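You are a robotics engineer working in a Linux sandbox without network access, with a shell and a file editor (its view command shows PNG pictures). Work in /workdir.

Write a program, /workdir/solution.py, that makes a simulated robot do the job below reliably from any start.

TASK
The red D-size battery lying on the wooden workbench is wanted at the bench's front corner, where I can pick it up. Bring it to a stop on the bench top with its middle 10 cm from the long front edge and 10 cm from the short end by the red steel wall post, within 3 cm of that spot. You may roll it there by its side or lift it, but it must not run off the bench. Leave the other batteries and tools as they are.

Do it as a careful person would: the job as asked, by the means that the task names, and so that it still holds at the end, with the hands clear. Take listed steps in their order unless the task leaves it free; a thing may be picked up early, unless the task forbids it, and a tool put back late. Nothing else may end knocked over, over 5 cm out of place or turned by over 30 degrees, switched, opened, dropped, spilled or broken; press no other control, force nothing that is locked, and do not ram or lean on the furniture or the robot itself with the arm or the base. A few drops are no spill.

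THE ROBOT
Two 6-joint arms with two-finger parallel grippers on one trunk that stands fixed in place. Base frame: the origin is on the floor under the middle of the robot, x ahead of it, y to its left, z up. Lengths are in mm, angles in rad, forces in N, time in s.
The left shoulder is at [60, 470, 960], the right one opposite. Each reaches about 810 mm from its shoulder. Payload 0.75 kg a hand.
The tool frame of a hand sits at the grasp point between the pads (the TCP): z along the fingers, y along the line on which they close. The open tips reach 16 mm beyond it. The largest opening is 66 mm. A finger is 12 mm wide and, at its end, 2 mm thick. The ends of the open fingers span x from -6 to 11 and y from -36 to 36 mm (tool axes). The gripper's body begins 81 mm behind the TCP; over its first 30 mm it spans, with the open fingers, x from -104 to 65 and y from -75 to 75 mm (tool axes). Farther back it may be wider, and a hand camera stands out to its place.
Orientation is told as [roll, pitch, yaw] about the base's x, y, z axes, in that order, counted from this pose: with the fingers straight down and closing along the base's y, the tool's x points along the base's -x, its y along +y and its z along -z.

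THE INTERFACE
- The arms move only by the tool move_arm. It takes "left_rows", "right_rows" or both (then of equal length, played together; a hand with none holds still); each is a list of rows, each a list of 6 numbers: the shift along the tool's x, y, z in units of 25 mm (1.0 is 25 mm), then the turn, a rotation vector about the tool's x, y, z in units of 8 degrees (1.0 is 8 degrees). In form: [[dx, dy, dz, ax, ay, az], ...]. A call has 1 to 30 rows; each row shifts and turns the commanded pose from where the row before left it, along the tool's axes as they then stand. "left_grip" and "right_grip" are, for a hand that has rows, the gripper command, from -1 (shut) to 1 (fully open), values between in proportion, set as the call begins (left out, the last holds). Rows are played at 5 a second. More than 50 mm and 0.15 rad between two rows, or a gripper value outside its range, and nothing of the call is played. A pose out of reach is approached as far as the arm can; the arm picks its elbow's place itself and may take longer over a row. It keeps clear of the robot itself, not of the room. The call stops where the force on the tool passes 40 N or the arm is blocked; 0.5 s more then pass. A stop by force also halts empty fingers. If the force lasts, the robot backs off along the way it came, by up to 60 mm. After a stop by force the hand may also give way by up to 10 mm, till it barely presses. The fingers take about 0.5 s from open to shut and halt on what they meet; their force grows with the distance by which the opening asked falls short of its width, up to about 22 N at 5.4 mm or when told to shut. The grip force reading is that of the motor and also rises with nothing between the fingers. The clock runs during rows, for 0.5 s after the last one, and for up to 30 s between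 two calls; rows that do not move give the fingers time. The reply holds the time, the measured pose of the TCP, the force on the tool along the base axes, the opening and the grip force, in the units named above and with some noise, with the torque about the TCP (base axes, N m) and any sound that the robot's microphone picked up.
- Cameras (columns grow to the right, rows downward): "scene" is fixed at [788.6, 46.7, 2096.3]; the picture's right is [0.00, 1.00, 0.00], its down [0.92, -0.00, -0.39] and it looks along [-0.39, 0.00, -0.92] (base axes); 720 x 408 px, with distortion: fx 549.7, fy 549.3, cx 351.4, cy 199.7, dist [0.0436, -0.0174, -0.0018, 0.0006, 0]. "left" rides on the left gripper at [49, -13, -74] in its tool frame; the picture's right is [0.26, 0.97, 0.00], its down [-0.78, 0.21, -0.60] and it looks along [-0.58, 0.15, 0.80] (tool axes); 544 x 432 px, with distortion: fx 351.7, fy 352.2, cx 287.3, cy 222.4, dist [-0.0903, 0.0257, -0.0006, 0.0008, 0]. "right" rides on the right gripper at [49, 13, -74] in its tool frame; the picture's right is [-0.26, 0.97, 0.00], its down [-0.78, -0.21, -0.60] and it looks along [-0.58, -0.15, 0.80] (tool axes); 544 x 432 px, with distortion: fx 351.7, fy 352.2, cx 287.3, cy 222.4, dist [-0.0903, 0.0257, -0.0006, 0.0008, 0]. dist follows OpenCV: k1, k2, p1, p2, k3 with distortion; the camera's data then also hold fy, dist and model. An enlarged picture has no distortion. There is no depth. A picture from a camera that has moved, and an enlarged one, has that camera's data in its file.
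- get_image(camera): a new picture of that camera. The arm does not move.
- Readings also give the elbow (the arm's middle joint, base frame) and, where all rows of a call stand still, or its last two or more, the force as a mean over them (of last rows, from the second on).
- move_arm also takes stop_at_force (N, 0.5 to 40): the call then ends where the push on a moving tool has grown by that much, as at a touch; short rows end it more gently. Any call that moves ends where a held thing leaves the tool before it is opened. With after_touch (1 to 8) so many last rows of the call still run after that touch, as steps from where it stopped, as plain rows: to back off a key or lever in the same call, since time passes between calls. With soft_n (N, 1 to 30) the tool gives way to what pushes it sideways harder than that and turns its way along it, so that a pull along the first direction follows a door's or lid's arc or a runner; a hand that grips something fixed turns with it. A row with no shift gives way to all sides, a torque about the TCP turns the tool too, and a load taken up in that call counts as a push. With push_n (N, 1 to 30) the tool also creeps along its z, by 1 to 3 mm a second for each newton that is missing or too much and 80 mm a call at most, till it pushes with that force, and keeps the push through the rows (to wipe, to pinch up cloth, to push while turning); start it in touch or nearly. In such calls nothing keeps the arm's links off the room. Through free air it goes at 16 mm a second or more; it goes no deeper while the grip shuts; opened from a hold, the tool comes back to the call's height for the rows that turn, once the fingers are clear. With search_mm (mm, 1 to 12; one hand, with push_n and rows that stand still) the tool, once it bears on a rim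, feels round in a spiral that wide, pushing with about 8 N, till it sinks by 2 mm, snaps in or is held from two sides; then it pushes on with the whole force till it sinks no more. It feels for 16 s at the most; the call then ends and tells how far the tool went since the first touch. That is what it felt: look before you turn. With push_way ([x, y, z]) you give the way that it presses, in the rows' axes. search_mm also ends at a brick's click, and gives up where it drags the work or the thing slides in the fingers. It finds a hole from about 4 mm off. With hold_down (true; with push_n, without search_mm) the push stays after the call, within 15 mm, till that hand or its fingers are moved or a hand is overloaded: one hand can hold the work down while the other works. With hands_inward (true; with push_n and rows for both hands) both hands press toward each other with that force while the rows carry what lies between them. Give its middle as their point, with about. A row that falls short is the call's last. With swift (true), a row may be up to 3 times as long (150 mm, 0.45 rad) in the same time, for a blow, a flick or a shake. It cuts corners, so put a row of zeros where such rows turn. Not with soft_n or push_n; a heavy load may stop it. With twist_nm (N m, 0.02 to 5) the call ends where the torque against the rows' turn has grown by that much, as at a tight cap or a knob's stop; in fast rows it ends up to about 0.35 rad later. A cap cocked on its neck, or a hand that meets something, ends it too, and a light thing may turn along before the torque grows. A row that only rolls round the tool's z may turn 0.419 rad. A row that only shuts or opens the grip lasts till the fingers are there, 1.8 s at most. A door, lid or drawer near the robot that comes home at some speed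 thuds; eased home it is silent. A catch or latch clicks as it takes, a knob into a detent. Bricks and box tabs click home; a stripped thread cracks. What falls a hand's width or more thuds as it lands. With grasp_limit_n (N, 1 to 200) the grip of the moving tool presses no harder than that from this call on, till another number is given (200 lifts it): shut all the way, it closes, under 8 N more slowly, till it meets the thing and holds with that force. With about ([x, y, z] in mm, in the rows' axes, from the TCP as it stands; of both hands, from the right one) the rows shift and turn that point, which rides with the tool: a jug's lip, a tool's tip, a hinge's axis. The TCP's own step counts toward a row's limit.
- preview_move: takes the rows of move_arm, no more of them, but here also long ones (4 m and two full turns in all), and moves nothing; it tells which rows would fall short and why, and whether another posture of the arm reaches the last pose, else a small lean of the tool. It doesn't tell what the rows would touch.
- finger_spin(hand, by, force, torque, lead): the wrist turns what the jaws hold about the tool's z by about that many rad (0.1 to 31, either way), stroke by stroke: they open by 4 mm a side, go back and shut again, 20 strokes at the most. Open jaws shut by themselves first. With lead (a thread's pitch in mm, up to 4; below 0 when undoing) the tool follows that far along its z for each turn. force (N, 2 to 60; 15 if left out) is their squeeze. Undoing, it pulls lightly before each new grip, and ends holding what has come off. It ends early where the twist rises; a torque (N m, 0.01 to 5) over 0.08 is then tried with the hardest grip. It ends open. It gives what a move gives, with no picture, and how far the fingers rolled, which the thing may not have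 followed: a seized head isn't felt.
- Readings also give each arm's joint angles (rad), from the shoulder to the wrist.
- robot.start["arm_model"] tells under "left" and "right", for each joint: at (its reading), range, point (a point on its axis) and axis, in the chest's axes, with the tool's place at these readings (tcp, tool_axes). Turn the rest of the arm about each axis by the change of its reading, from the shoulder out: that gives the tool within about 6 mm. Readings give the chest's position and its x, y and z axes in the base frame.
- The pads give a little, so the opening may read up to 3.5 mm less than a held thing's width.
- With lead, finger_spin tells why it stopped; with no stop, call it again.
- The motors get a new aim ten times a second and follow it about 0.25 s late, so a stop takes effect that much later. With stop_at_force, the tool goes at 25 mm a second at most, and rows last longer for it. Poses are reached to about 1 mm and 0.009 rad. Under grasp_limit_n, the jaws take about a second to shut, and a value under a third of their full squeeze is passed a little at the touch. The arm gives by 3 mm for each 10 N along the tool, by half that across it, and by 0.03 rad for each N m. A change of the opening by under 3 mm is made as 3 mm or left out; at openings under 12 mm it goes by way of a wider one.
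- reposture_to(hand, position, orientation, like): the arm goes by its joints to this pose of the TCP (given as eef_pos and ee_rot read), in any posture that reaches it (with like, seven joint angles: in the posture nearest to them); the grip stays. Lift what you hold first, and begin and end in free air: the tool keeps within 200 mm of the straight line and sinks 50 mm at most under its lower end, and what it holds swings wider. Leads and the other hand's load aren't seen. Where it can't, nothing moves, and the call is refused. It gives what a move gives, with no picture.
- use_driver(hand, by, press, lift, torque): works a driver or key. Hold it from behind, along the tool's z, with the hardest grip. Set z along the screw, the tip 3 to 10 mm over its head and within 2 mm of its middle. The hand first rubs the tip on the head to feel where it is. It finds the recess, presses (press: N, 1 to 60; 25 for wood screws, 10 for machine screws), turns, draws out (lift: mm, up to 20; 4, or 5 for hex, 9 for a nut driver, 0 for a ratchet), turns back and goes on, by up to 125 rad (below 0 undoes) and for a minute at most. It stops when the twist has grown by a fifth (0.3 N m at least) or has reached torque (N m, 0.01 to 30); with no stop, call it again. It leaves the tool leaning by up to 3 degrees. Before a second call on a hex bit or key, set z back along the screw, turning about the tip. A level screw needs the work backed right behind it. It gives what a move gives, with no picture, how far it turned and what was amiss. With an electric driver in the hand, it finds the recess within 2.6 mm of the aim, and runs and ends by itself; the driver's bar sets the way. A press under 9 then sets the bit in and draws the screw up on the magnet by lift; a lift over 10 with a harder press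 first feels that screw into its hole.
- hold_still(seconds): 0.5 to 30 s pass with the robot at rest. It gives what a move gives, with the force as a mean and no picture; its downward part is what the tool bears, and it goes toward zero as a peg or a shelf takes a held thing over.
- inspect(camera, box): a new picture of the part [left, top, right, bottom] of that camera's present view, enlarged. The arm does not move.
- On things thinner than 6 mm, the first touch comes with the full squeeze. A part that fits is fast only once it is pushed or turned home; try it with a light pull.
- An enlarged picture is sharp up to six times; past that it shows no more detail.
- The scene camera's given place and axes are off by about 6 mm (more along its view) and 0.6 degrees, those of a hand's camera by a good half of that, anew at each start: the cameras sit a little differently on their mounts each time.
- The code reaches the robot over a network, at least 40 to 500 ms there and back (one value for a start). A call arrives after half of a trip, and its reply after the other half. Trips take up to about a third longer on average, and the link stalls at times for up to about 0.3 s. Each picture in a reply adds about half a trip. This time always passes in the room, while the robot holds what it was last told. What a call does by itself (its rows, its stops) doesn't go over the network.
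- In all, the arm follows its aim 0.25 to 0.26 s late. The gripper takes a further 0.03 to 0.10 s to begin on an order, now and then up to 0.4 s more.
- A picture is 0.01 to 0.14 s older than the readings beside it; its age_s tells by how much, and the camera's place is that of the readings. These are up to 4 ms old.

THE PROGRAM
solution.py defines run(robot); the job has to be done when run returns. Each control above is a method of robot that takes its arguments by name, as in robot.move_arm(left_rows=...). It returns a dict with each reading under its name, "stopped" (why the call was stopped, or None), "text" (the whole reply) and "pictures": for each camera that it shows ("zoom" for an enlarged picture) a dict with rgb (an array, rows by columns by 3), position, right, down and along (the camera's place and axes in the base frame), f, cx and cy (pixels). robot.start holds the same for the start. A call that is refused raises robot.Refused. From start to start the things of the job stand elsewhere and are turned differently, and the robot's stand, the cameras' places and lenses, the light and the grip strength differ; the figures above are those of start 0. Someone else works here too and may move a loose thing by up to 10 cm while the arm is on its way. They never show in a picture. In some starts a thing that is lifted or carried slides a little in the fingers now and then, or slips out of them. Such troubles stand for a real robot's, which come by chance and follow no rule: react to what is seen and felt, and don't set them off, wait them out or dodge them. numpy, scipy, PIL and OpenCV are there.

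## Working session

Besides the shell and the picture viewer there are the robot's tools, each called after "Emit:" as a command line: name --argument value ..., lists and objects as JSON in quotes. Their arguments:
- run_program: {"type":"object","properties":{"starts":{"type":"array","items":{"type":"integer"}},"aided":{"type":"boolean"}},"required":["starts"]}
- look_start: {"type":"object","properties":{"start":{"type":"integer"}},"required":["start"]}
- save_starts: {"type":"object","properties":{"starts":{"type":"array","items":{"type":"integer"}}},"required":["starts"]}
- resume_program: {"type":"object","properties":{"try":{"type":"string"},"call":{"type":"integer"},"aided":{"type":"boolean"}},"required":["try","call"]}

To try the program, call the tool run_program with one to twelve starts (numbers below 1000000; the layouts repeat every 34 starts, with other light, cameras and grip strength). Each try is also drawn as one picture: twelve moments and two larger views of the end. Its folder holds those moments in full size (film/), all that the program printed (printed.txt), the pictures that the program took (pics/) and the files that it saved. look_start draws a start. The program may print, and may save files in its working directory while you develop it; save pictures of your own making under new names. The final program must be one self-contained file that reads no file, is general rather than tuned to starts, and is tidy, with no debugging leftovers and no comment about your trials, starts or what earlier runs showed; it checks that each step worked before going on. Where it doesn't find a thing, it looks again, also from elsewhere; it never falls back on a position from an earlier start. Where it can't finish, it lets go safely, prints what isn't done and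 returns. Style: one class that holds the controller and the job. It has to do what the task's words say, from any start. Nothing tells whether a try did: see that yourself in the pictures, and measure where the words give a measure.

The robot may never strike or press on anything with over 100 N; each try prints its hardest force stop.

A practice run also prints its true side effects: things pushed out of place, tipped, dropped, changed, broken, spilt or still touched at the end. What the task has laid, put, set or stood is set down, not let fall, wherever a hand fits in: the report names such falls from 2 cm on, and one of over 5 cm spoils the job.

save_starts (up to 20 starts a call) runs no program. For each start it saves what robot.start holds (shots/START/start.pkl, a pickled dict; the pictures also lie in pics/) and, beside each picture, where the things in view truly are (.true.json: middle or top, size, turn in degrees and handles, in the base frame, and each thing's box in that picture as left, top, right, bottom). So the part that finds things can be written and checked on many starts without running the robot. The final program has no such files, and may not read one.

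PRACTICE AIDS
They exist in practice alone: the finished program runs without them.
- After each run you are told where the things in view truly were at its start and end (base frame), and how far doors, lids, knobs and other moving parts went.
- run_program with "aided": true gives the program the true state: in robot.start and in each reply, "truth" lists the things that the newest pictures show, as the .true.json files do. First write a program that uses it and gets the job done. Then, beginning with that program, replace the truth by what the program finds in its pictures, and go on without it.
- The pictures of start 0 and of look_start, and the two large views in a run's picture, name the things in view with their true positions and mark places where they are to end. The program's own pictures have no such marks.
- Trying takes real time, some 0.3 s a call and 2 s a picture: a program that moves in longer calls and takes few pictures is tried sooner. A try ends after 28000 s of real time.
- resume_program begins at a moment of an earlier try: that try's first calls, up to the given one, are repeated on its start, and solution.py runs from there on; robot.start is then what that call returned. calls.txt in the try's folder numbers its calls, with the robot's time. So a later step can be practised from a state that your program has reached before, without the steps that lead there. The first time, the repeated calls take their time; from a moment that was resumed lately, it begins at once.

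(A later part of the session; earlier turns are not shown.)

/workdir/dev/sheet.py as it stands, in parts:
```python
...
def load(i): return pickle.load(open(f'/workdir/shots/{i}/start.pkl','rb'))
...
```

View /workdir/runs/004_start5/film.png

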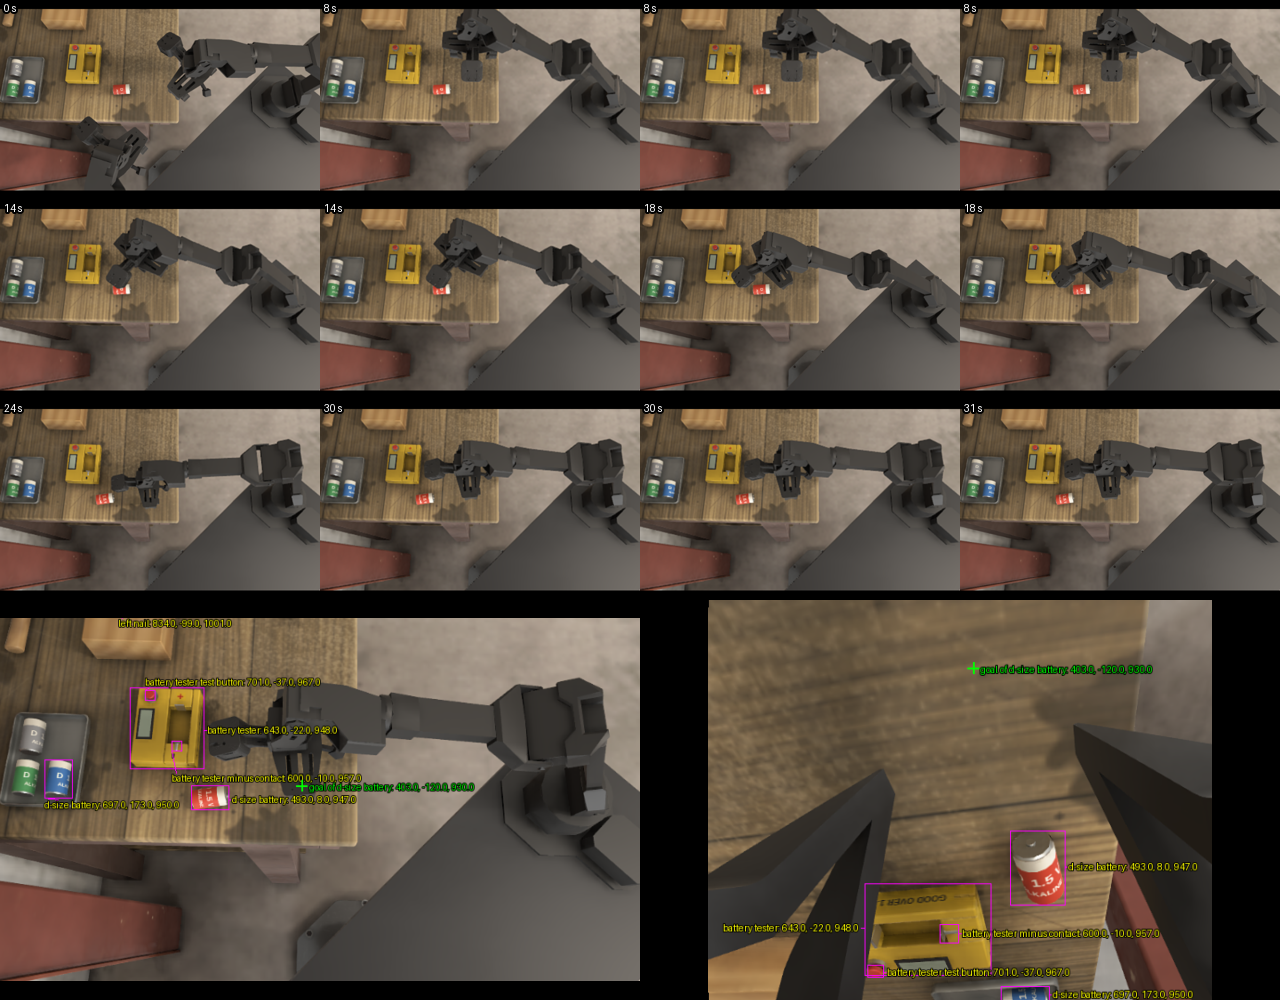

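```bash
cd /workdir; python3 - <<'E'
import pickle
for s in (5,2):
  log=pickle.load(open(f'runs/004_start{s}/log.pkl','rb'))
  for tag,r in log:
    if 'left_eef_pos' in r:
        extra=[l for l in r['text'].split('\n') if not l.startswith(('left_','right_','chest','t:'))]
        print(tag,r['t'],extra,[k for k in r if not k.startswith(('left_','right_','chest'))])
    else: print(tag,r['text'][:200],list(r))
E
grep -n "would fall" runs/004_start5/printed.txt | cut -c1-700
```

```text
zoom 6.01 times; it has an f, cx and cy of its own ['stopped', 'text', '6.01 times; it has an f, cx and cy of its own', 'truth', 'pictures']
park 2.9 ["left joints allow a turn about the tool's z of: [2.967, -2.967]"] ['stopped', 'text', 't', "left joints allow a turn about the tool's z of", 'truth', 'pictures']
look 7.6 ['right hand out of reach, approached as far as the arm can: row 20 (row 20: joint 5 at its end (1 is at the shoulder); short by 3.0 mm and 0.035 rad)', "right joints allow a turn about the tool's z of: [4.712, -1.396]"] ['stopped', 'text', 't', 'right hand out of reach, approached as far as the arm can', "right joints allow a turn about the tool's z of", 'truth', 'pictures']
img taken ['stopped', 'text', 'taken', 'truth', 'pictures']
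img taken ['stopped', 'text', 'taken', 'truth', 'pictures']
hover 9.2 ['right hand out of reach, approached as far as the arm can: row 4 (row 4: joint 5 at its end (1 is at the shoulder); short by 6.0 mm and 0.052 rad)', "right joints allow a turn about the tool's z of: [4.189, -1.745]"] ['stopped', 'text', 't', 'right hand out of reach, approached as far as the arm can', "right joints allow a turn about the tool's z of", 'truth', 'pictures']
img taken ['stopped', 'text', 'taken', 'truth', 'pictures']
near 10.2 ['right hand out of reach, approached as far as the arm can: row 2 (row 2: the arm is stretched; short by 9.0 mm and 0.052 rad)', "right joints allow a turn about the tool's z of: [4.014, -1.92]"] ['stopped', 'text', 't', 'right hand out of reach, approached as far as the arm can', "right joints allow a turn about the tool's z of", 'truth', 'pictures']
zoom 2.65 times; it has an f, cx and cy of its own ['stopped', 'text', '2.65 times; it has an f, cx and cy of its own', 'truth', 'pictures']
down 11.3 ["right joints allow a turn about the tool's z of: [4.014, -1.92]", "stopped in row 2 (right hand): the force on the tool changed by as much as was asked; the commanded pose now lies on the row's line, as far along as the tool got"] ['stopped', 'text', 't', "right joints allow a turn about the tool's z of", 'stopped in row 2 (right hand)', 'truth', 'pictures']
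down 12.5 ["right joints allow a turn about the tool's z of: [4.014, -1.92]", "stopped in row 3 (right hand): the force on the tool changed by as much as was asked; the commanded pose now lies on the row's line, as far along as the tool got"] ['stopped', 'text', 't', "right joints allow a turn about the tool's z of", 'stopped in row 3 (right hand)', 'truth', 'pictures']
shut 14.4 ["right joints allow a turn about the tool's z of: [4.014, -1.92]"] ['stopped', 'text', 't', "right joints allow a turn about the tool's z of", 'truth', 'pictures']
lift 17.6 ['right hand out of reach, approached as far as the arm can: row 13 (row 13: the arm is stretched; short by 6.0 mm and 0.035 rad)', "right joints allow a turn about the tool's z of: [3.665, -2.269]"] ['stopped', 'text', 't', 'right hand out of reach, approached as far as the arm can', "right joints allow a turn about the tool's z of", 'truth', 'pictures']
img taken ['stopped', 'text', 'taken', 'truth', 'pictures']
carry 20.3 ["right joints allow a turn about the tool's z of: [3.142, -2.967]"] ['stopped', 'text', 't', "right joints allow a turn about the tool's z of", 'truth', 'pictures']
set 21.3 ["right joints allow a turn about the tool's z of: [3.142, -2.967]"] ['stopped', 'text', 't', "right joints allow a turn about the tool's z of", 'truth', 'pictures']
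open1 22.6 ["right joints allow a turn about the tool's z of: [3.142, -2.967]"] ['stopped', 'text', 't', "right joints allow a turn about the tool's z of", 'truth', 'pictures']
open2 24.0 ["right joints allow a turn about the tool's z of: [3.142, -2.967]"] ['stopped', 'text', 't', "right joints allow a turn about the tool's z of", 'truth', 'pictures']
up 26.9 ["right joints allow a turn about the tool's z of: [3.142, -2.967]"] ['stopped', 'text', 't', "right joints allow a turn about the tool's z of", 'truth', 'pictures']
hold 30.4 [] ['stopped', 'text', 't', 'truth', 'pictures']
img taken ['stopped', 'text', 'taken', 'truth', 'pictures']
zoom 6.01 times; it has an f, cx and cy of its own ['stopped', 'text', '6.01 times; it has an f, cx and cy of its own', 'truth', 'pictures']
look 4.0 ["left joints allow a turn about the tool's z of: [1.745, -4.363]"] ['stopped', 'text', 't', "left joints allow a turn about the tool's z of", 'truth', 'pictures']
img taken ['stopped', 'text', 'taken', 'truth', 'pictures']
img taken ['stopped', 'text', 'taken', 'truth', 'pictures']
hover 5.7 ["left joints allow a turn about the tool's z of: [1.396, -4.538]"] ['stopped', 'text', 't', "left joints allow a turn about the tool's z of", 'truth', 'pictures']
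img taken ['stopped', 'text', 'taken', 'truth', 'pictures']
near 6.9 ["left joints allow a turn about the tool's z of: [1.396, -4.538]"] ['stopped', 'text', 't', "left joints allow a turn about the tool's z of", 'truth', 'pictures']
zoom 2.65 times; it has an f, cx and cy of its own ['stopped', 'text', '2.65 times; it has an f, cx and cy of its own', 'truth', 'pictures']
down 9.5 ["left joints allow a turn about the tool's z of: [1.396, -4.538]"] ['stopped', 'text', 't', "left joints allow a turn about the tool's z of", 'truth', 'pictures']
shut 11.3 ["left joints allow a turn about the tool's z of: [1.396, -4.538]"] ['stopped', 'text', 't', "left joints allow a turn about the tool's z of", 'truth', 'pictures']
lift 12.6 ["left joints allow a turn about the tool's z of: [1.396, -4.538]"] ['stopped', 'text', 't', "left joints allow a turn about the tool's z of", 'truth', 'pictures']
img taken ['stopped', 'text', 'taken', 'truth', 'pictures']
carry 14.9 ["left joints allow a turn about the tool's z of: [1.745, -4.363]"] ['stopped', 'text', 't', "left joints allow a turn about the tool's z of", 'truth', 'pictures']
set 16.0 ["left joints allow a turn about the tool's z of: [1.745, -4.363]", "stopped in row 3 (left hand): the force on the tool changed by as much as was asked; the commanded pose now lies on the row's line, as far along as the tool got"] ['stopped', 'text', 't', "left joints allow a turn about the tool's z of", 'stopped in row 3 (left hand)', 'truth', 'pictures']
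open1 17.3 ["left joints allow a turn about the tool's z of: [1.745, -4.363]"] ['stopped', 'text', 't', "left joints allow a turn about the tool's z of", 'truth', 'pictures']
open2 18.7 ["left joints allow a turn about the tool's z of: [1.745, -4.363]"] ['stopped', 'text', 't', "left joints allow a turn about the tool's z of", 'truth', 'pictures']
up 20.8 ["left joints allow a turn about the tool's z of: [1.745, -4.363]"] ['stopped', 'text', 't', "left joints allow a turn about the tool's z of", 'truth', 'pictures']
hold 24.4 [] ['stopped', 'text', 't', 'truth', 'pictures']
img taken ['stopped', 'text', 'taken', 'truth', 'pictures']
26:{'stopped': None, 'text': 'right hand would fall short: row 20, 21, 22 (row 20: joint 5 at its end (1 is at the shoulder); short by 3.0 mm and 0.052 rad; no clear posture reaches the last pose from here; it does with the tool turned by [0.454, -0.262, 0.0] rad about the base axes)', 'right hand would fall short': 'row 20, 21, 22 (row 20: joint 5 at its end (1 is at the shoulder); short by 3.0 mm and 0.052 rad; no clear posture reaches the last pose from here; it does with the tool turned by [0.454, -0.262, 0.0] rad about the base axes)', 'truth': [{'name': 'd-size battery', 'centre': [478.0, -56.0, 946.0], 'size': [61.0, 33.0, 33.0], 'yaw': -130.0, 'tilt': 0, 'foot_top_z': [930.0, 963.0]}
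27:{'stopped': None, 'text': 'right hand would fall short: row 1, 2 (row 1: joint 5 at its end (1 is at the shoulder); short by 344.0 mm and 0.0 rad; no clear posture reaches the last pose from here)', 'right hand would fall short': 'row 1, 2 (row 1: joint 5 at its end (1 is at the shoulder); short by 344.0 mm and 0.0 rad; no clear posture reaches the last pose from here)', 'truth': [{'name': 'd-size battery', 'centre': [478.0, -56.0, 946.0], 'size': [61.0, 33.0, 33.0], 'yaw': -130.0, 'tilt': 0, 'foot_top_z': [930.0, 963.0]}, {'name': 'battery tester minus contact', 'centre': [600.0, -10.0, 957.0], 'moves': 'slides', 'axis': [0.71, -0.71, 0.0], 'now': -0.0, 'shut_open': [0.0, 8.0]}, {'name':
```

```bash
cd /workdir; python3 - <<'E'
import pickle,cv2,numpy as np
log=pickle.load(open(f'runs/004_start2/log.pkl','rb'))
ims=[]
for tag,r in log:
    for c,p in r.get('pictures',{}).items():
        im=p['rgb'][:,:,::-1]; print(tag,c,im.shape)
        o=np.zeros((440,720,3),'u1'); s=min(440/im.shape[0],720/im.shape[1],1); im=cv2.resize(im,None,fx=s,fy=s); o[:im.shape[0],:im.shape[1]]=im; ims.append(o)
ims=ims[1:]
cv2.imwrite('dev/a.png',np.vstack([np.hstack(ims[j:j+2]) for j in (0,2,4)]))
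E
```

```text
zoom zoom (411, 720, 3)
img left (432, 544, 3)
img scene (408, 720, 3)
img left (432, 544, 3)
zoom zoom (435, 544, 3)
img scene (408, 720, 3)
img left (432, 544, 3)
```

View /workdir/dev/a.png

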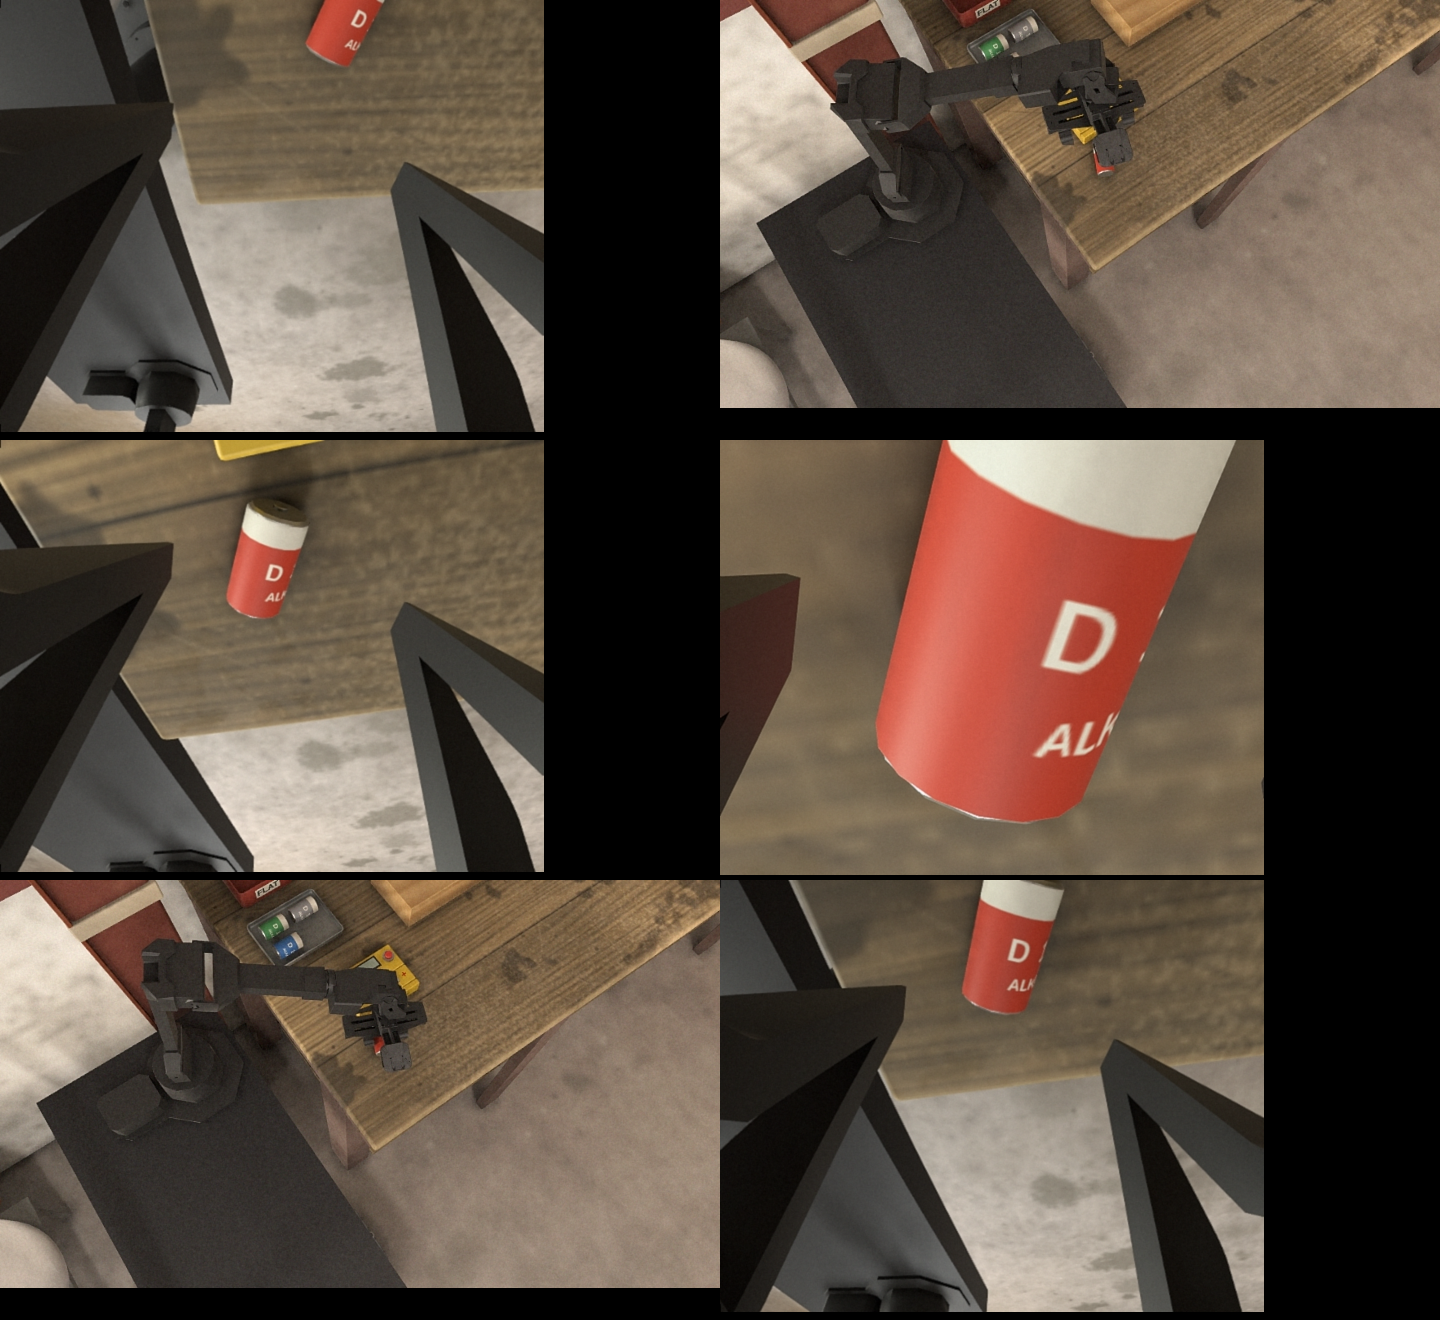

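```bash
cd /workdir; cat > solution.py <<'E'
import numpy as np, pickle, time
from scipy.spatial.transform import Rotation as Rot
R0=np.diag([-1.,1,-1])
def run(robot):
    log=[]; st={'r':robot.start}
    def pose(h):
        r=st['r']; return np.array(r[h+'_eef_pos']),Rot.from_euler('xyz',r[h+'_ee_rot']).as_matrix()@R0
    cmd={h:pose(h) for h in ('left','right')}
    def batt(r):
        return [(t['centre'],t['yaw']) for t in r.get('truth',[]) if t['name']=='d-size battery'][:1]
    def keep(tag,r):
        log.append((tag,r))
        if 'left_eef_pos' in r:
            st['r']=r; p,R=pose(H)
            print(f"{tag:10s} t={r['t']:5.1f} z={p[2]:.1f} err",(p-cmd[H][0]).round(1),np.degrees(Rot.from_matrix(R@cmd[H][1].T).as_rotvec()).round(1),'F',r[H+'_force'],'gap',r[H+'_finger_gap'],r[H+'_gripper_force'],batt(r),(r['stopped'] or '')[:40], 'REACH' if 'out of reach' in r['text'] else '')
        return r
    def move(tag,p,R,step=25,tail=0,h=None,**kw):
        h=h or H; p=np.array(p,float)
        p0,Ra=cmd[h]; rv=Rot.from_matrix(Ra.T@R).as_rotvec()
        n=int(max(1,np.ceil(np.linalg.norm(p-p0)/step),np.ceil(np.linalg.norm(rv)/0.12)))
        rw=[list((Ra@Rot.from_rotvec(rv*k/n).as_matrix()).T@(p-p0)/n/25)+list(np.degrees(rv/n)/8) for k in range(n)]+[[0]*6]*tail
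        r=robot.move_arm(**{h+'_rows':rw},**kw)
        cmd[h]=(p,R)
        keep(tag,r)
        if r['stopped']: cmd[h]=(pose(h)[0],R)
        return r
    def hold(s=1): keep('  hold',robot.hold_still(seconds=s))
    def grip(tag,g,n=3,**kw): return keep(tag,robot.move_arm(**{H+'_rows':[[0]*6]*n,H+'_grip':g},**kw))
    def down(yaw): return Rot.from_euler('z',yaw,degrees=True).as_matrix()@R0
    c,byaw=batt(robot.start)[0]; c=np.array(c)
    if c[1]<150:
        H='right'; goal=np.array([403,-120.]); move('park',[200,330,1130],down(-45),h='left'); yaw=(byaw-45+90)%180-90+45
        work=np.array([403,-160.,1020])
    else:
        H='left'; goal=np.array([371,195.]); yaw=(byaw+35+90)%180-90-35; work=np.array([450,180.,1020])
    R=down(yaw)
    move('work',work,R); hold(); hold()
    for dz,step in ((15,5),(-15,5),(15,2),(-15,2),(5,2),(-5,2),(-5,2),(2,2),(2,2)):
        work=work+[0,0,dz]; move(f'dz{dz}/{step}',work,R,step); hold()
    for dx in (10,-10):
        work=work+[dx,0,0]; move(f'dx{dx}',work,R,3); hold()
    for f in (3,5,8):
        move('up',work+[0,0,25],R,5)
        move(f'guard{f}',work-[0,0,10],R,2,stop_at_force=f)
        move('up',work+[0,0,25],R,5)
        move('pre',work+[0,0,15],R,2)
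        move(f'preguard{f}',work-[0,0,10],R,2,stop_at_force=f)
    move('back',np.r_[work[:2],1020],R)
    r=keep('img',robot.get_image(camera='scene')); c=np.array(batt(r)[0][0])
    if H=='right': tilt=Rot.from_rotvec(np.radians(20)*R@[0,-1,0]).as_matrix()@R; R=tilt
    r=move('near',c-R[:,2]*60,R,**{H+'_grip':0.6}); c=np.array(batt(r)[0][0]); 
    r=move('near',c-R[:,2]*45,R,10); c=np.array(batt(r)[0][0])
    keep('img',robot.get_image(camera=H))
    move('down',c+[0,0,4],R,4); hold()
    keep('img',robot.get_image(camera=H))
    grip('shut',-1,5); hold()
    keep('img',robot.get_image(camera=H))
    move('lift',c+[0,0,19],R,3); hold()
    move('carry',np.r_[goal,965],R,10); hold()
    move('pre',np.r_[goal,958],R,2)
    move('set',np.r_[goal,938],R,1.5,stop_at_force=5); hold()
    keep('img',robot.get_image(camera=H))
    grip('open1',0.15); hold()
    grip('open2',0.8); hold()
    move('up',cmd[H][0]+[0,0,70],R,5); hold(3)
    keep('img',robot.get_image(camera=H))
    pickle.dump(log,open('log.pkl','wb'))
E
```

```text
(no output)
```

Emit:
run_program --starts '[5,2]' --aided true

```text
start 5: the program ran to its end; ended at 106 s after 67 calls; force stops 0; side effects: none; picture: runs/005_start5/film.png
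truly, at the start (base frame, mm): d-size battery middle [478.0, -56.0, 946.0], turned -130.0 degrees; battery tester minus contact middle [600.0, -10.0, 957.0], slid to -0.0 (shut 0.0, open 8.0); battery tester middle [643.0, -22.0, 948.0], turned -45.0 degrees; battery tester test button middle [701.0, -37.0, 967.0], slid to -0.0 (shut 0.0, open 4.0)
truly, at the end (base frame, mm): d-size battery middle [401.0, -116.0, 946.0], turned -129.0 degrees; battery tester minus contact middle [600.0, -10.0, 957.0], slid to -0.0 (shut 0.0, open 8.0); battery tester middle [643.0, -22.0, 948.0], turned -45.0 degrees; battery tester test button middle [701.0, -37.0, 967.0], slid to -0.0 (shut 0.0, open 4.0); d-size battery middle [697.0, 173.0, 950.0], turned -45.0 degrees; left nail middle [834.0, -99.0, 1001.0], slid to 0.0 (shut 0.0, open 26.0)
truly, parts that move: battery tester minus contact slides from 0 (shut) to 8 (open) mm: -0 at the start, -0 to -0 on the way, -0 at the end; battery tester test button slides from 0 (shut) to 4 (open) mm: -0 at the start, -0 to -0 on the way, -0 at the end; left nail slides from 0 (shut) to 26 (open) mm: 0 at the start, 0 to 0 on the way, 0 at the end
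.6] gap 53.0 0.1 [([498.0, -9.0, 947.0], -124.0)]  
near       t= 70.9 z=994.9 err [-1.  -2.7  5.6] [ 0.1  0.2 -0. ] F [-20.3, -22.7, -9.7] gap 53.0 0.0 [([498.0, -9.0, 947.0], -124.0)]  
down       t= 73.8 z=957.5 err [-2.6 -2.8  6.5] [-0.2  0.4 -0. ] F [-20.9, -21.9, -4.8] gap 53.0 0.0 [([498.0, -9.0, 947.0], -124.0)]  
  hold     t= 75.4 z=957.2 err [-2.3 -2.5  6.2] [-0.2  0.4 -0. ] F [-21.3, -22.9, -6.2] gap 53.0 0.0 [([498.0, -9.0, 947.0], -124.0)]  
shut       t= 77.3 z=957.2 err [-2.4 -2.4  6.2] [-0.2  0.4 -0. ] F [-16.2, -17.9, 0.2] gap 32.8 23.3 [([498.0, -9.0, 946.0], -126.0)]  
  hold     t= 78.8 z=957.2 err [-2.4 -2.4  6.2] [-0.2  0.4 -0. ] F [-17.5, -17.7, -0.5] gap 32.8 23.1 [([498.0, -9.0, 946.0], -126.0)]  
lift       t= 80.5 z=969.9 err [-1.6 -1.5  3.9] [-0.1  0.3  0.1] F [-22.8, -23.8, -9.4] gap 32.8 23.1 [([498.0, -8.0, 959.0], -126.0)]  
  hold     t= 82.1 z=969.9 err [-1.6 -1.5  3.9] [-0.1  0.3  0.1] F [-23.4, -22.8, -9.1] gap 32.8 22.8 [([498.0, -8.0, 959.0], -126.0)]  
carry      t= 85.7 z=957.2 err [-2.9  0.4 -7.8] [-1.1  1.3  0.1] F [12.8, 14.5, 0.1] gap 32.0 23.7 [([402.0, -117.0, 948.0], -129.0)]  
  hold     t= 87.2 z=957.4 err [-3.3  0.  -7.6] [-1.1  1.3  0.1] F [12.7, 15.3, -0.6] gap 32.0 23.1 [([402.0, -118.0, 948.0], -129.0)]  
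pre        t= 88.6 z=955.4 err [-2.5 -0.2 -2.6] [-0.8  1.  -0. ] F [10.4, 11.0, 2.1] gap 32.0 22.6 [([403.0, -118.0, 947.0], -129.0)]  
set        t= 90.4 z=955.3 err [-2.1 -0.1 17.3] [0.  0.3 0.1] F [6.5, 6.0, 6.7] gap 32.0 22.9 [([403.0, -118.0, 946.0], -129.0)] stopped in row 6 (right hand): the force 
  hold     t= 92.0 z=955.3 err [0. 0. 0.] [0.  0.3 0.1] F [9.5, 10.7, 6.5] gap 32.0 23.4 [([403.0, -118.0, 946.0], -129.0)]  
open1      t= 94.1 z=955.4 err [0.1 0.1 0.1] [0.1 0.2 0.1] F [3.8, 3.3, 3.1] gap 38.2 0.5 [([401.0, -116.0, 946.0], -129.0)]  
  hold     t= 95.7 z=955.4 err [0.1 0.1 0.1] [0.1 0.2 0.1] F [4.0, 5.3, 2.4] gap 38.2 0.5 [([401.0, -116.0, 946.0], -129.0)]  
open2      t= 97.5 z=955.5 err [0.2 0.4 0.2] [0.  0.1 0.1] F [5.1, 3.9, 3.3] gap 59.3 0.0 [([401.0, -116.0, 946.0], -129.0)]  
  hold     t= 99.0 z=955.5 err [0.2 0.4 0.2] [0.  0.1 0.1] F [4.1, 3.6, 3.4] gap 59.3 0.1 [([401.0, -116.0, 946.0], -129.0)]  
up         t=102.4 z=1010.4 err [ -1.5  -1.  -14.9] [-1.1  1.3  0.3] F [-0.8, -0.5, -8.8] gap 59.3 0.0 [([401.0, -116.0, 946.0], -129.0)]  
  hold     t=106.0 z=1010.6 err [ -1.5  -1.  -14.7] [-1.1  1.3  0.3] F [0.1, -0.7, -9.3] gap 59.3 0.0 [([401.0, -116.0, 946.0], -129.0)]

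start 2: the program ran to its end; ended at 99 s after 66 calls; force stops 0; side effects: none; picture: runs/005_start2/film.png
truly, at the start (base frame, mm): d-size battery middle [409.0, 265.0, 946.0], turned 63.0 degrees; battery tester minus contact middle [431.0, 353.0, 957.0], slid to -0.0 (shut 0.0, open 8.0); battery tester middle [470.0, 375.0, 948.0], turned 0.0 degrees; d-size battery middle [370.0, 551.0, 950.0], turned 0.0 degrees; battery tester test button middle [522.0, 405.0, 967.0], slid to -0.0 (shut 0.0, open 4.0); d-size battery middle [370.0, 606.0, 950.0], turned 0.0 degrees; battery tray middle [408.0, 583.0, 937.0], turned -90.0 degrees; d-size battery middle [445.0, 606.0, 950.0], turned 0.0 degrees; left nail middle [660.0, 520.0, 1001.0], slid to 0.0 (shut 0.0, open 26.0); flat battery tub middle [410.0, 740.0, 955.0], turned -90.0 degrees; nailing block middle [730.0, 520.0, 962.0], turned 0.0 degrees
truly, at the end (base frame, mm): d-size battery middle [367.0, 198.0, 947.0], turned 65.0 degrees; battery tester middle [470.0, 375.0, 948.0], turned 0.0 degrees; battery tester test button middle [522.0, 405.0, 967.0], slid to -0.0 (shut 0.0, open 4.0); d-size battery middle [370.0, 551.0, 950.0], turned 0.0 degrees; battery tray middle [408.0, 583.0, 937.0], turned -90.0 degrees; d-size battery middle [370.0, 606.0, 950.0], turned 0.0 degrees; d-size battery middle [445.0, 606.0, 950.0], turned 0.0 degrees
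truly, parts that move: battery tester minus contact slides from 0 (shut) to 8 (open) mm: -0 at the start, -0 to -0 on the way, -0 at the end; battery tester test button slides from 0 (shut) to 4 (open) mm: -0 at the start, -0 to -0 on the way, -0 at the end; left nail slides from 0 (shut) to 26 (open) mm: 0 at the start, 0 to 0 on the way, 0 at the end
1.1  1.2 -0.1] F [15.2, -9.5, 4.0] gap 52.8 0.1 [([409.0, 265.0, 946.0], 63.0)]  
near       t= 66.7 z=988.3 err [-0.5  1.  -2.7] [1.  1.1 0. ] F [14.4, -8.3, 3.0] gap 52.8 0.1 [([409.0, 265.0, 946.0], 63.0)]  
down       t= 69.6 z=959.8 err [-1.3  1.7  9.8] [ 0.1 -0.4  0. ] F [2.2, -1.3, 6.3] gap 52.8 0.1 [([409.0, 265.0, 946.0], 63.0)]  
  hold     t= 71.1 z=959.7 err [-1.3  1.7  9.7] [ 0.1 -0.4  0. ] F [2.1, -2.5, 6.0] gap 52.8 0.0 [([409.0, 265.0, 946.0], 63.0)]  
shut       t= 72.9 z=959.5 err [-1.1  1.6  9.5] [-0.  -0.4  0. ] F [7.4, -5.2, 12.7] gap 31.8 32.8 [([407.0, 266.0, 946.0], 65.0)]  
  hold     t= 74.5 z=959.5 err [-1.1  1.6  9.5] [-0.  -0.4  0. ] F [8.0, -4.8, 12.2] gap 31.8 33.0 [([407.0, 266.0, 946.0], 65.0)]  
lift       t= 76.1 z=965.0 err [-2.9  2.2  0. ] [ 0.5  0.4 -0.1] F [-9.8, 5.2, -6.5] gap 31.8 32.9 [([405.0, 267.0, 952.0], 65.0)]  
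  hold     t= 77.7 z=965.1 err [-2.8  2.2  0.1] [ 0.5  0.4 -0.1] F [-9.4, 4.0, -6.8] gap 31.8 33.3 [([405.0, 267.0, 952.0], 65.0)]  
carry      t= 79.8 z=969.6 err [-2.2  4.9  4.6] [ 0.3 -0.1  0. ] F [-11.8, 10.2, -5.0] gap 31.8 32.8 [([367.0, 199.0, 957.0], 65.0)]  
  hold     t= 81.4 z=969.6 err [-2.2  4.9  4.6] [ 0.3 -0.1  0. ] F [-11.4, 10.9, -5.4] gap 31.8 33.6 [([367.0, 199.0, 957.0], 65.0)]  
pre        t= 82.7 z=965.9 err [-0.6  2.6  7.9] [ 0.  -0.5  0. ] F [2.1, -2.1, 5.4] gap 31.8 33.0 [([369.0, 197.0, 953.0], 65.0)]  
set        t= 84.9 z=959.5 err [-1.5  3.3 21.5] [0.5 0.  0.1] F [-9.5, 9.9, -5.1] gap 31.8 32.8 [([368.0, 198.0, 947.0], 65.0)] stopped in row 8 (left hand): the force  
  hold     t= 86.5 z=959.5 err [0.1 0.2 0. ] [ 0.5 -0.1  0. ] F [-7.3, 8.7, -5.0] gap 31.8 32.9 [([368.0, 198.0, 947.0], 65.0)]  
open1      t= 87.7 z=959.5 err [-0.4 -0.3  0. ] [ 0.6 -0.   0.1] F [-9.2, 9.6, -4.1] gap 38.1 0.2 [([365.0, 199.0, 946.0], 65.0)]  
  hold     t= 89.2 z=959.5 err [-0.4 -0.3  0. ] [ 0.6 -0.   0.1] F [-9.2, 9.2, -4.6] gap 38.1 0.3 [([365.0, 199.0, 946.0], 65.0)]  
open2      t= 90.6 z=959.5 err [-0.3 -0.2  0. ] [ 0.6 -0.   0. ] F [-8.4, 8.8, -5.4] gap 59.1 0.0 [([367.0, 198.0, 947.0], 65.0)]  
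  hold     t= 92.1 z=959.5 err [-0.3 -0.2  0. ] [ 0.6 -0.   0. ] F [-8.3, 9.1, -5.4] gap 59.1 0.1 [([367.0, 198.0, 947.0], 65.0)]  
up         t= 95.5 z=1017.0 err [  0.   -2.3 -12.5] [1.8 1.2 0. ] F [0.1, 0.3, -8.8] gap 59.1 0.0 [([367.0, 198.0, 947.0], 65.0)]  
  hold     t= 99.0 z=1017.4 err [ -0.1  -2.2 -12.1] [1.8 1.2 0. ] F [2.5, -1.7, -7.5] gap 59.1 0.1 [([367.0, 198.0, 947.0], 65.0)]
```

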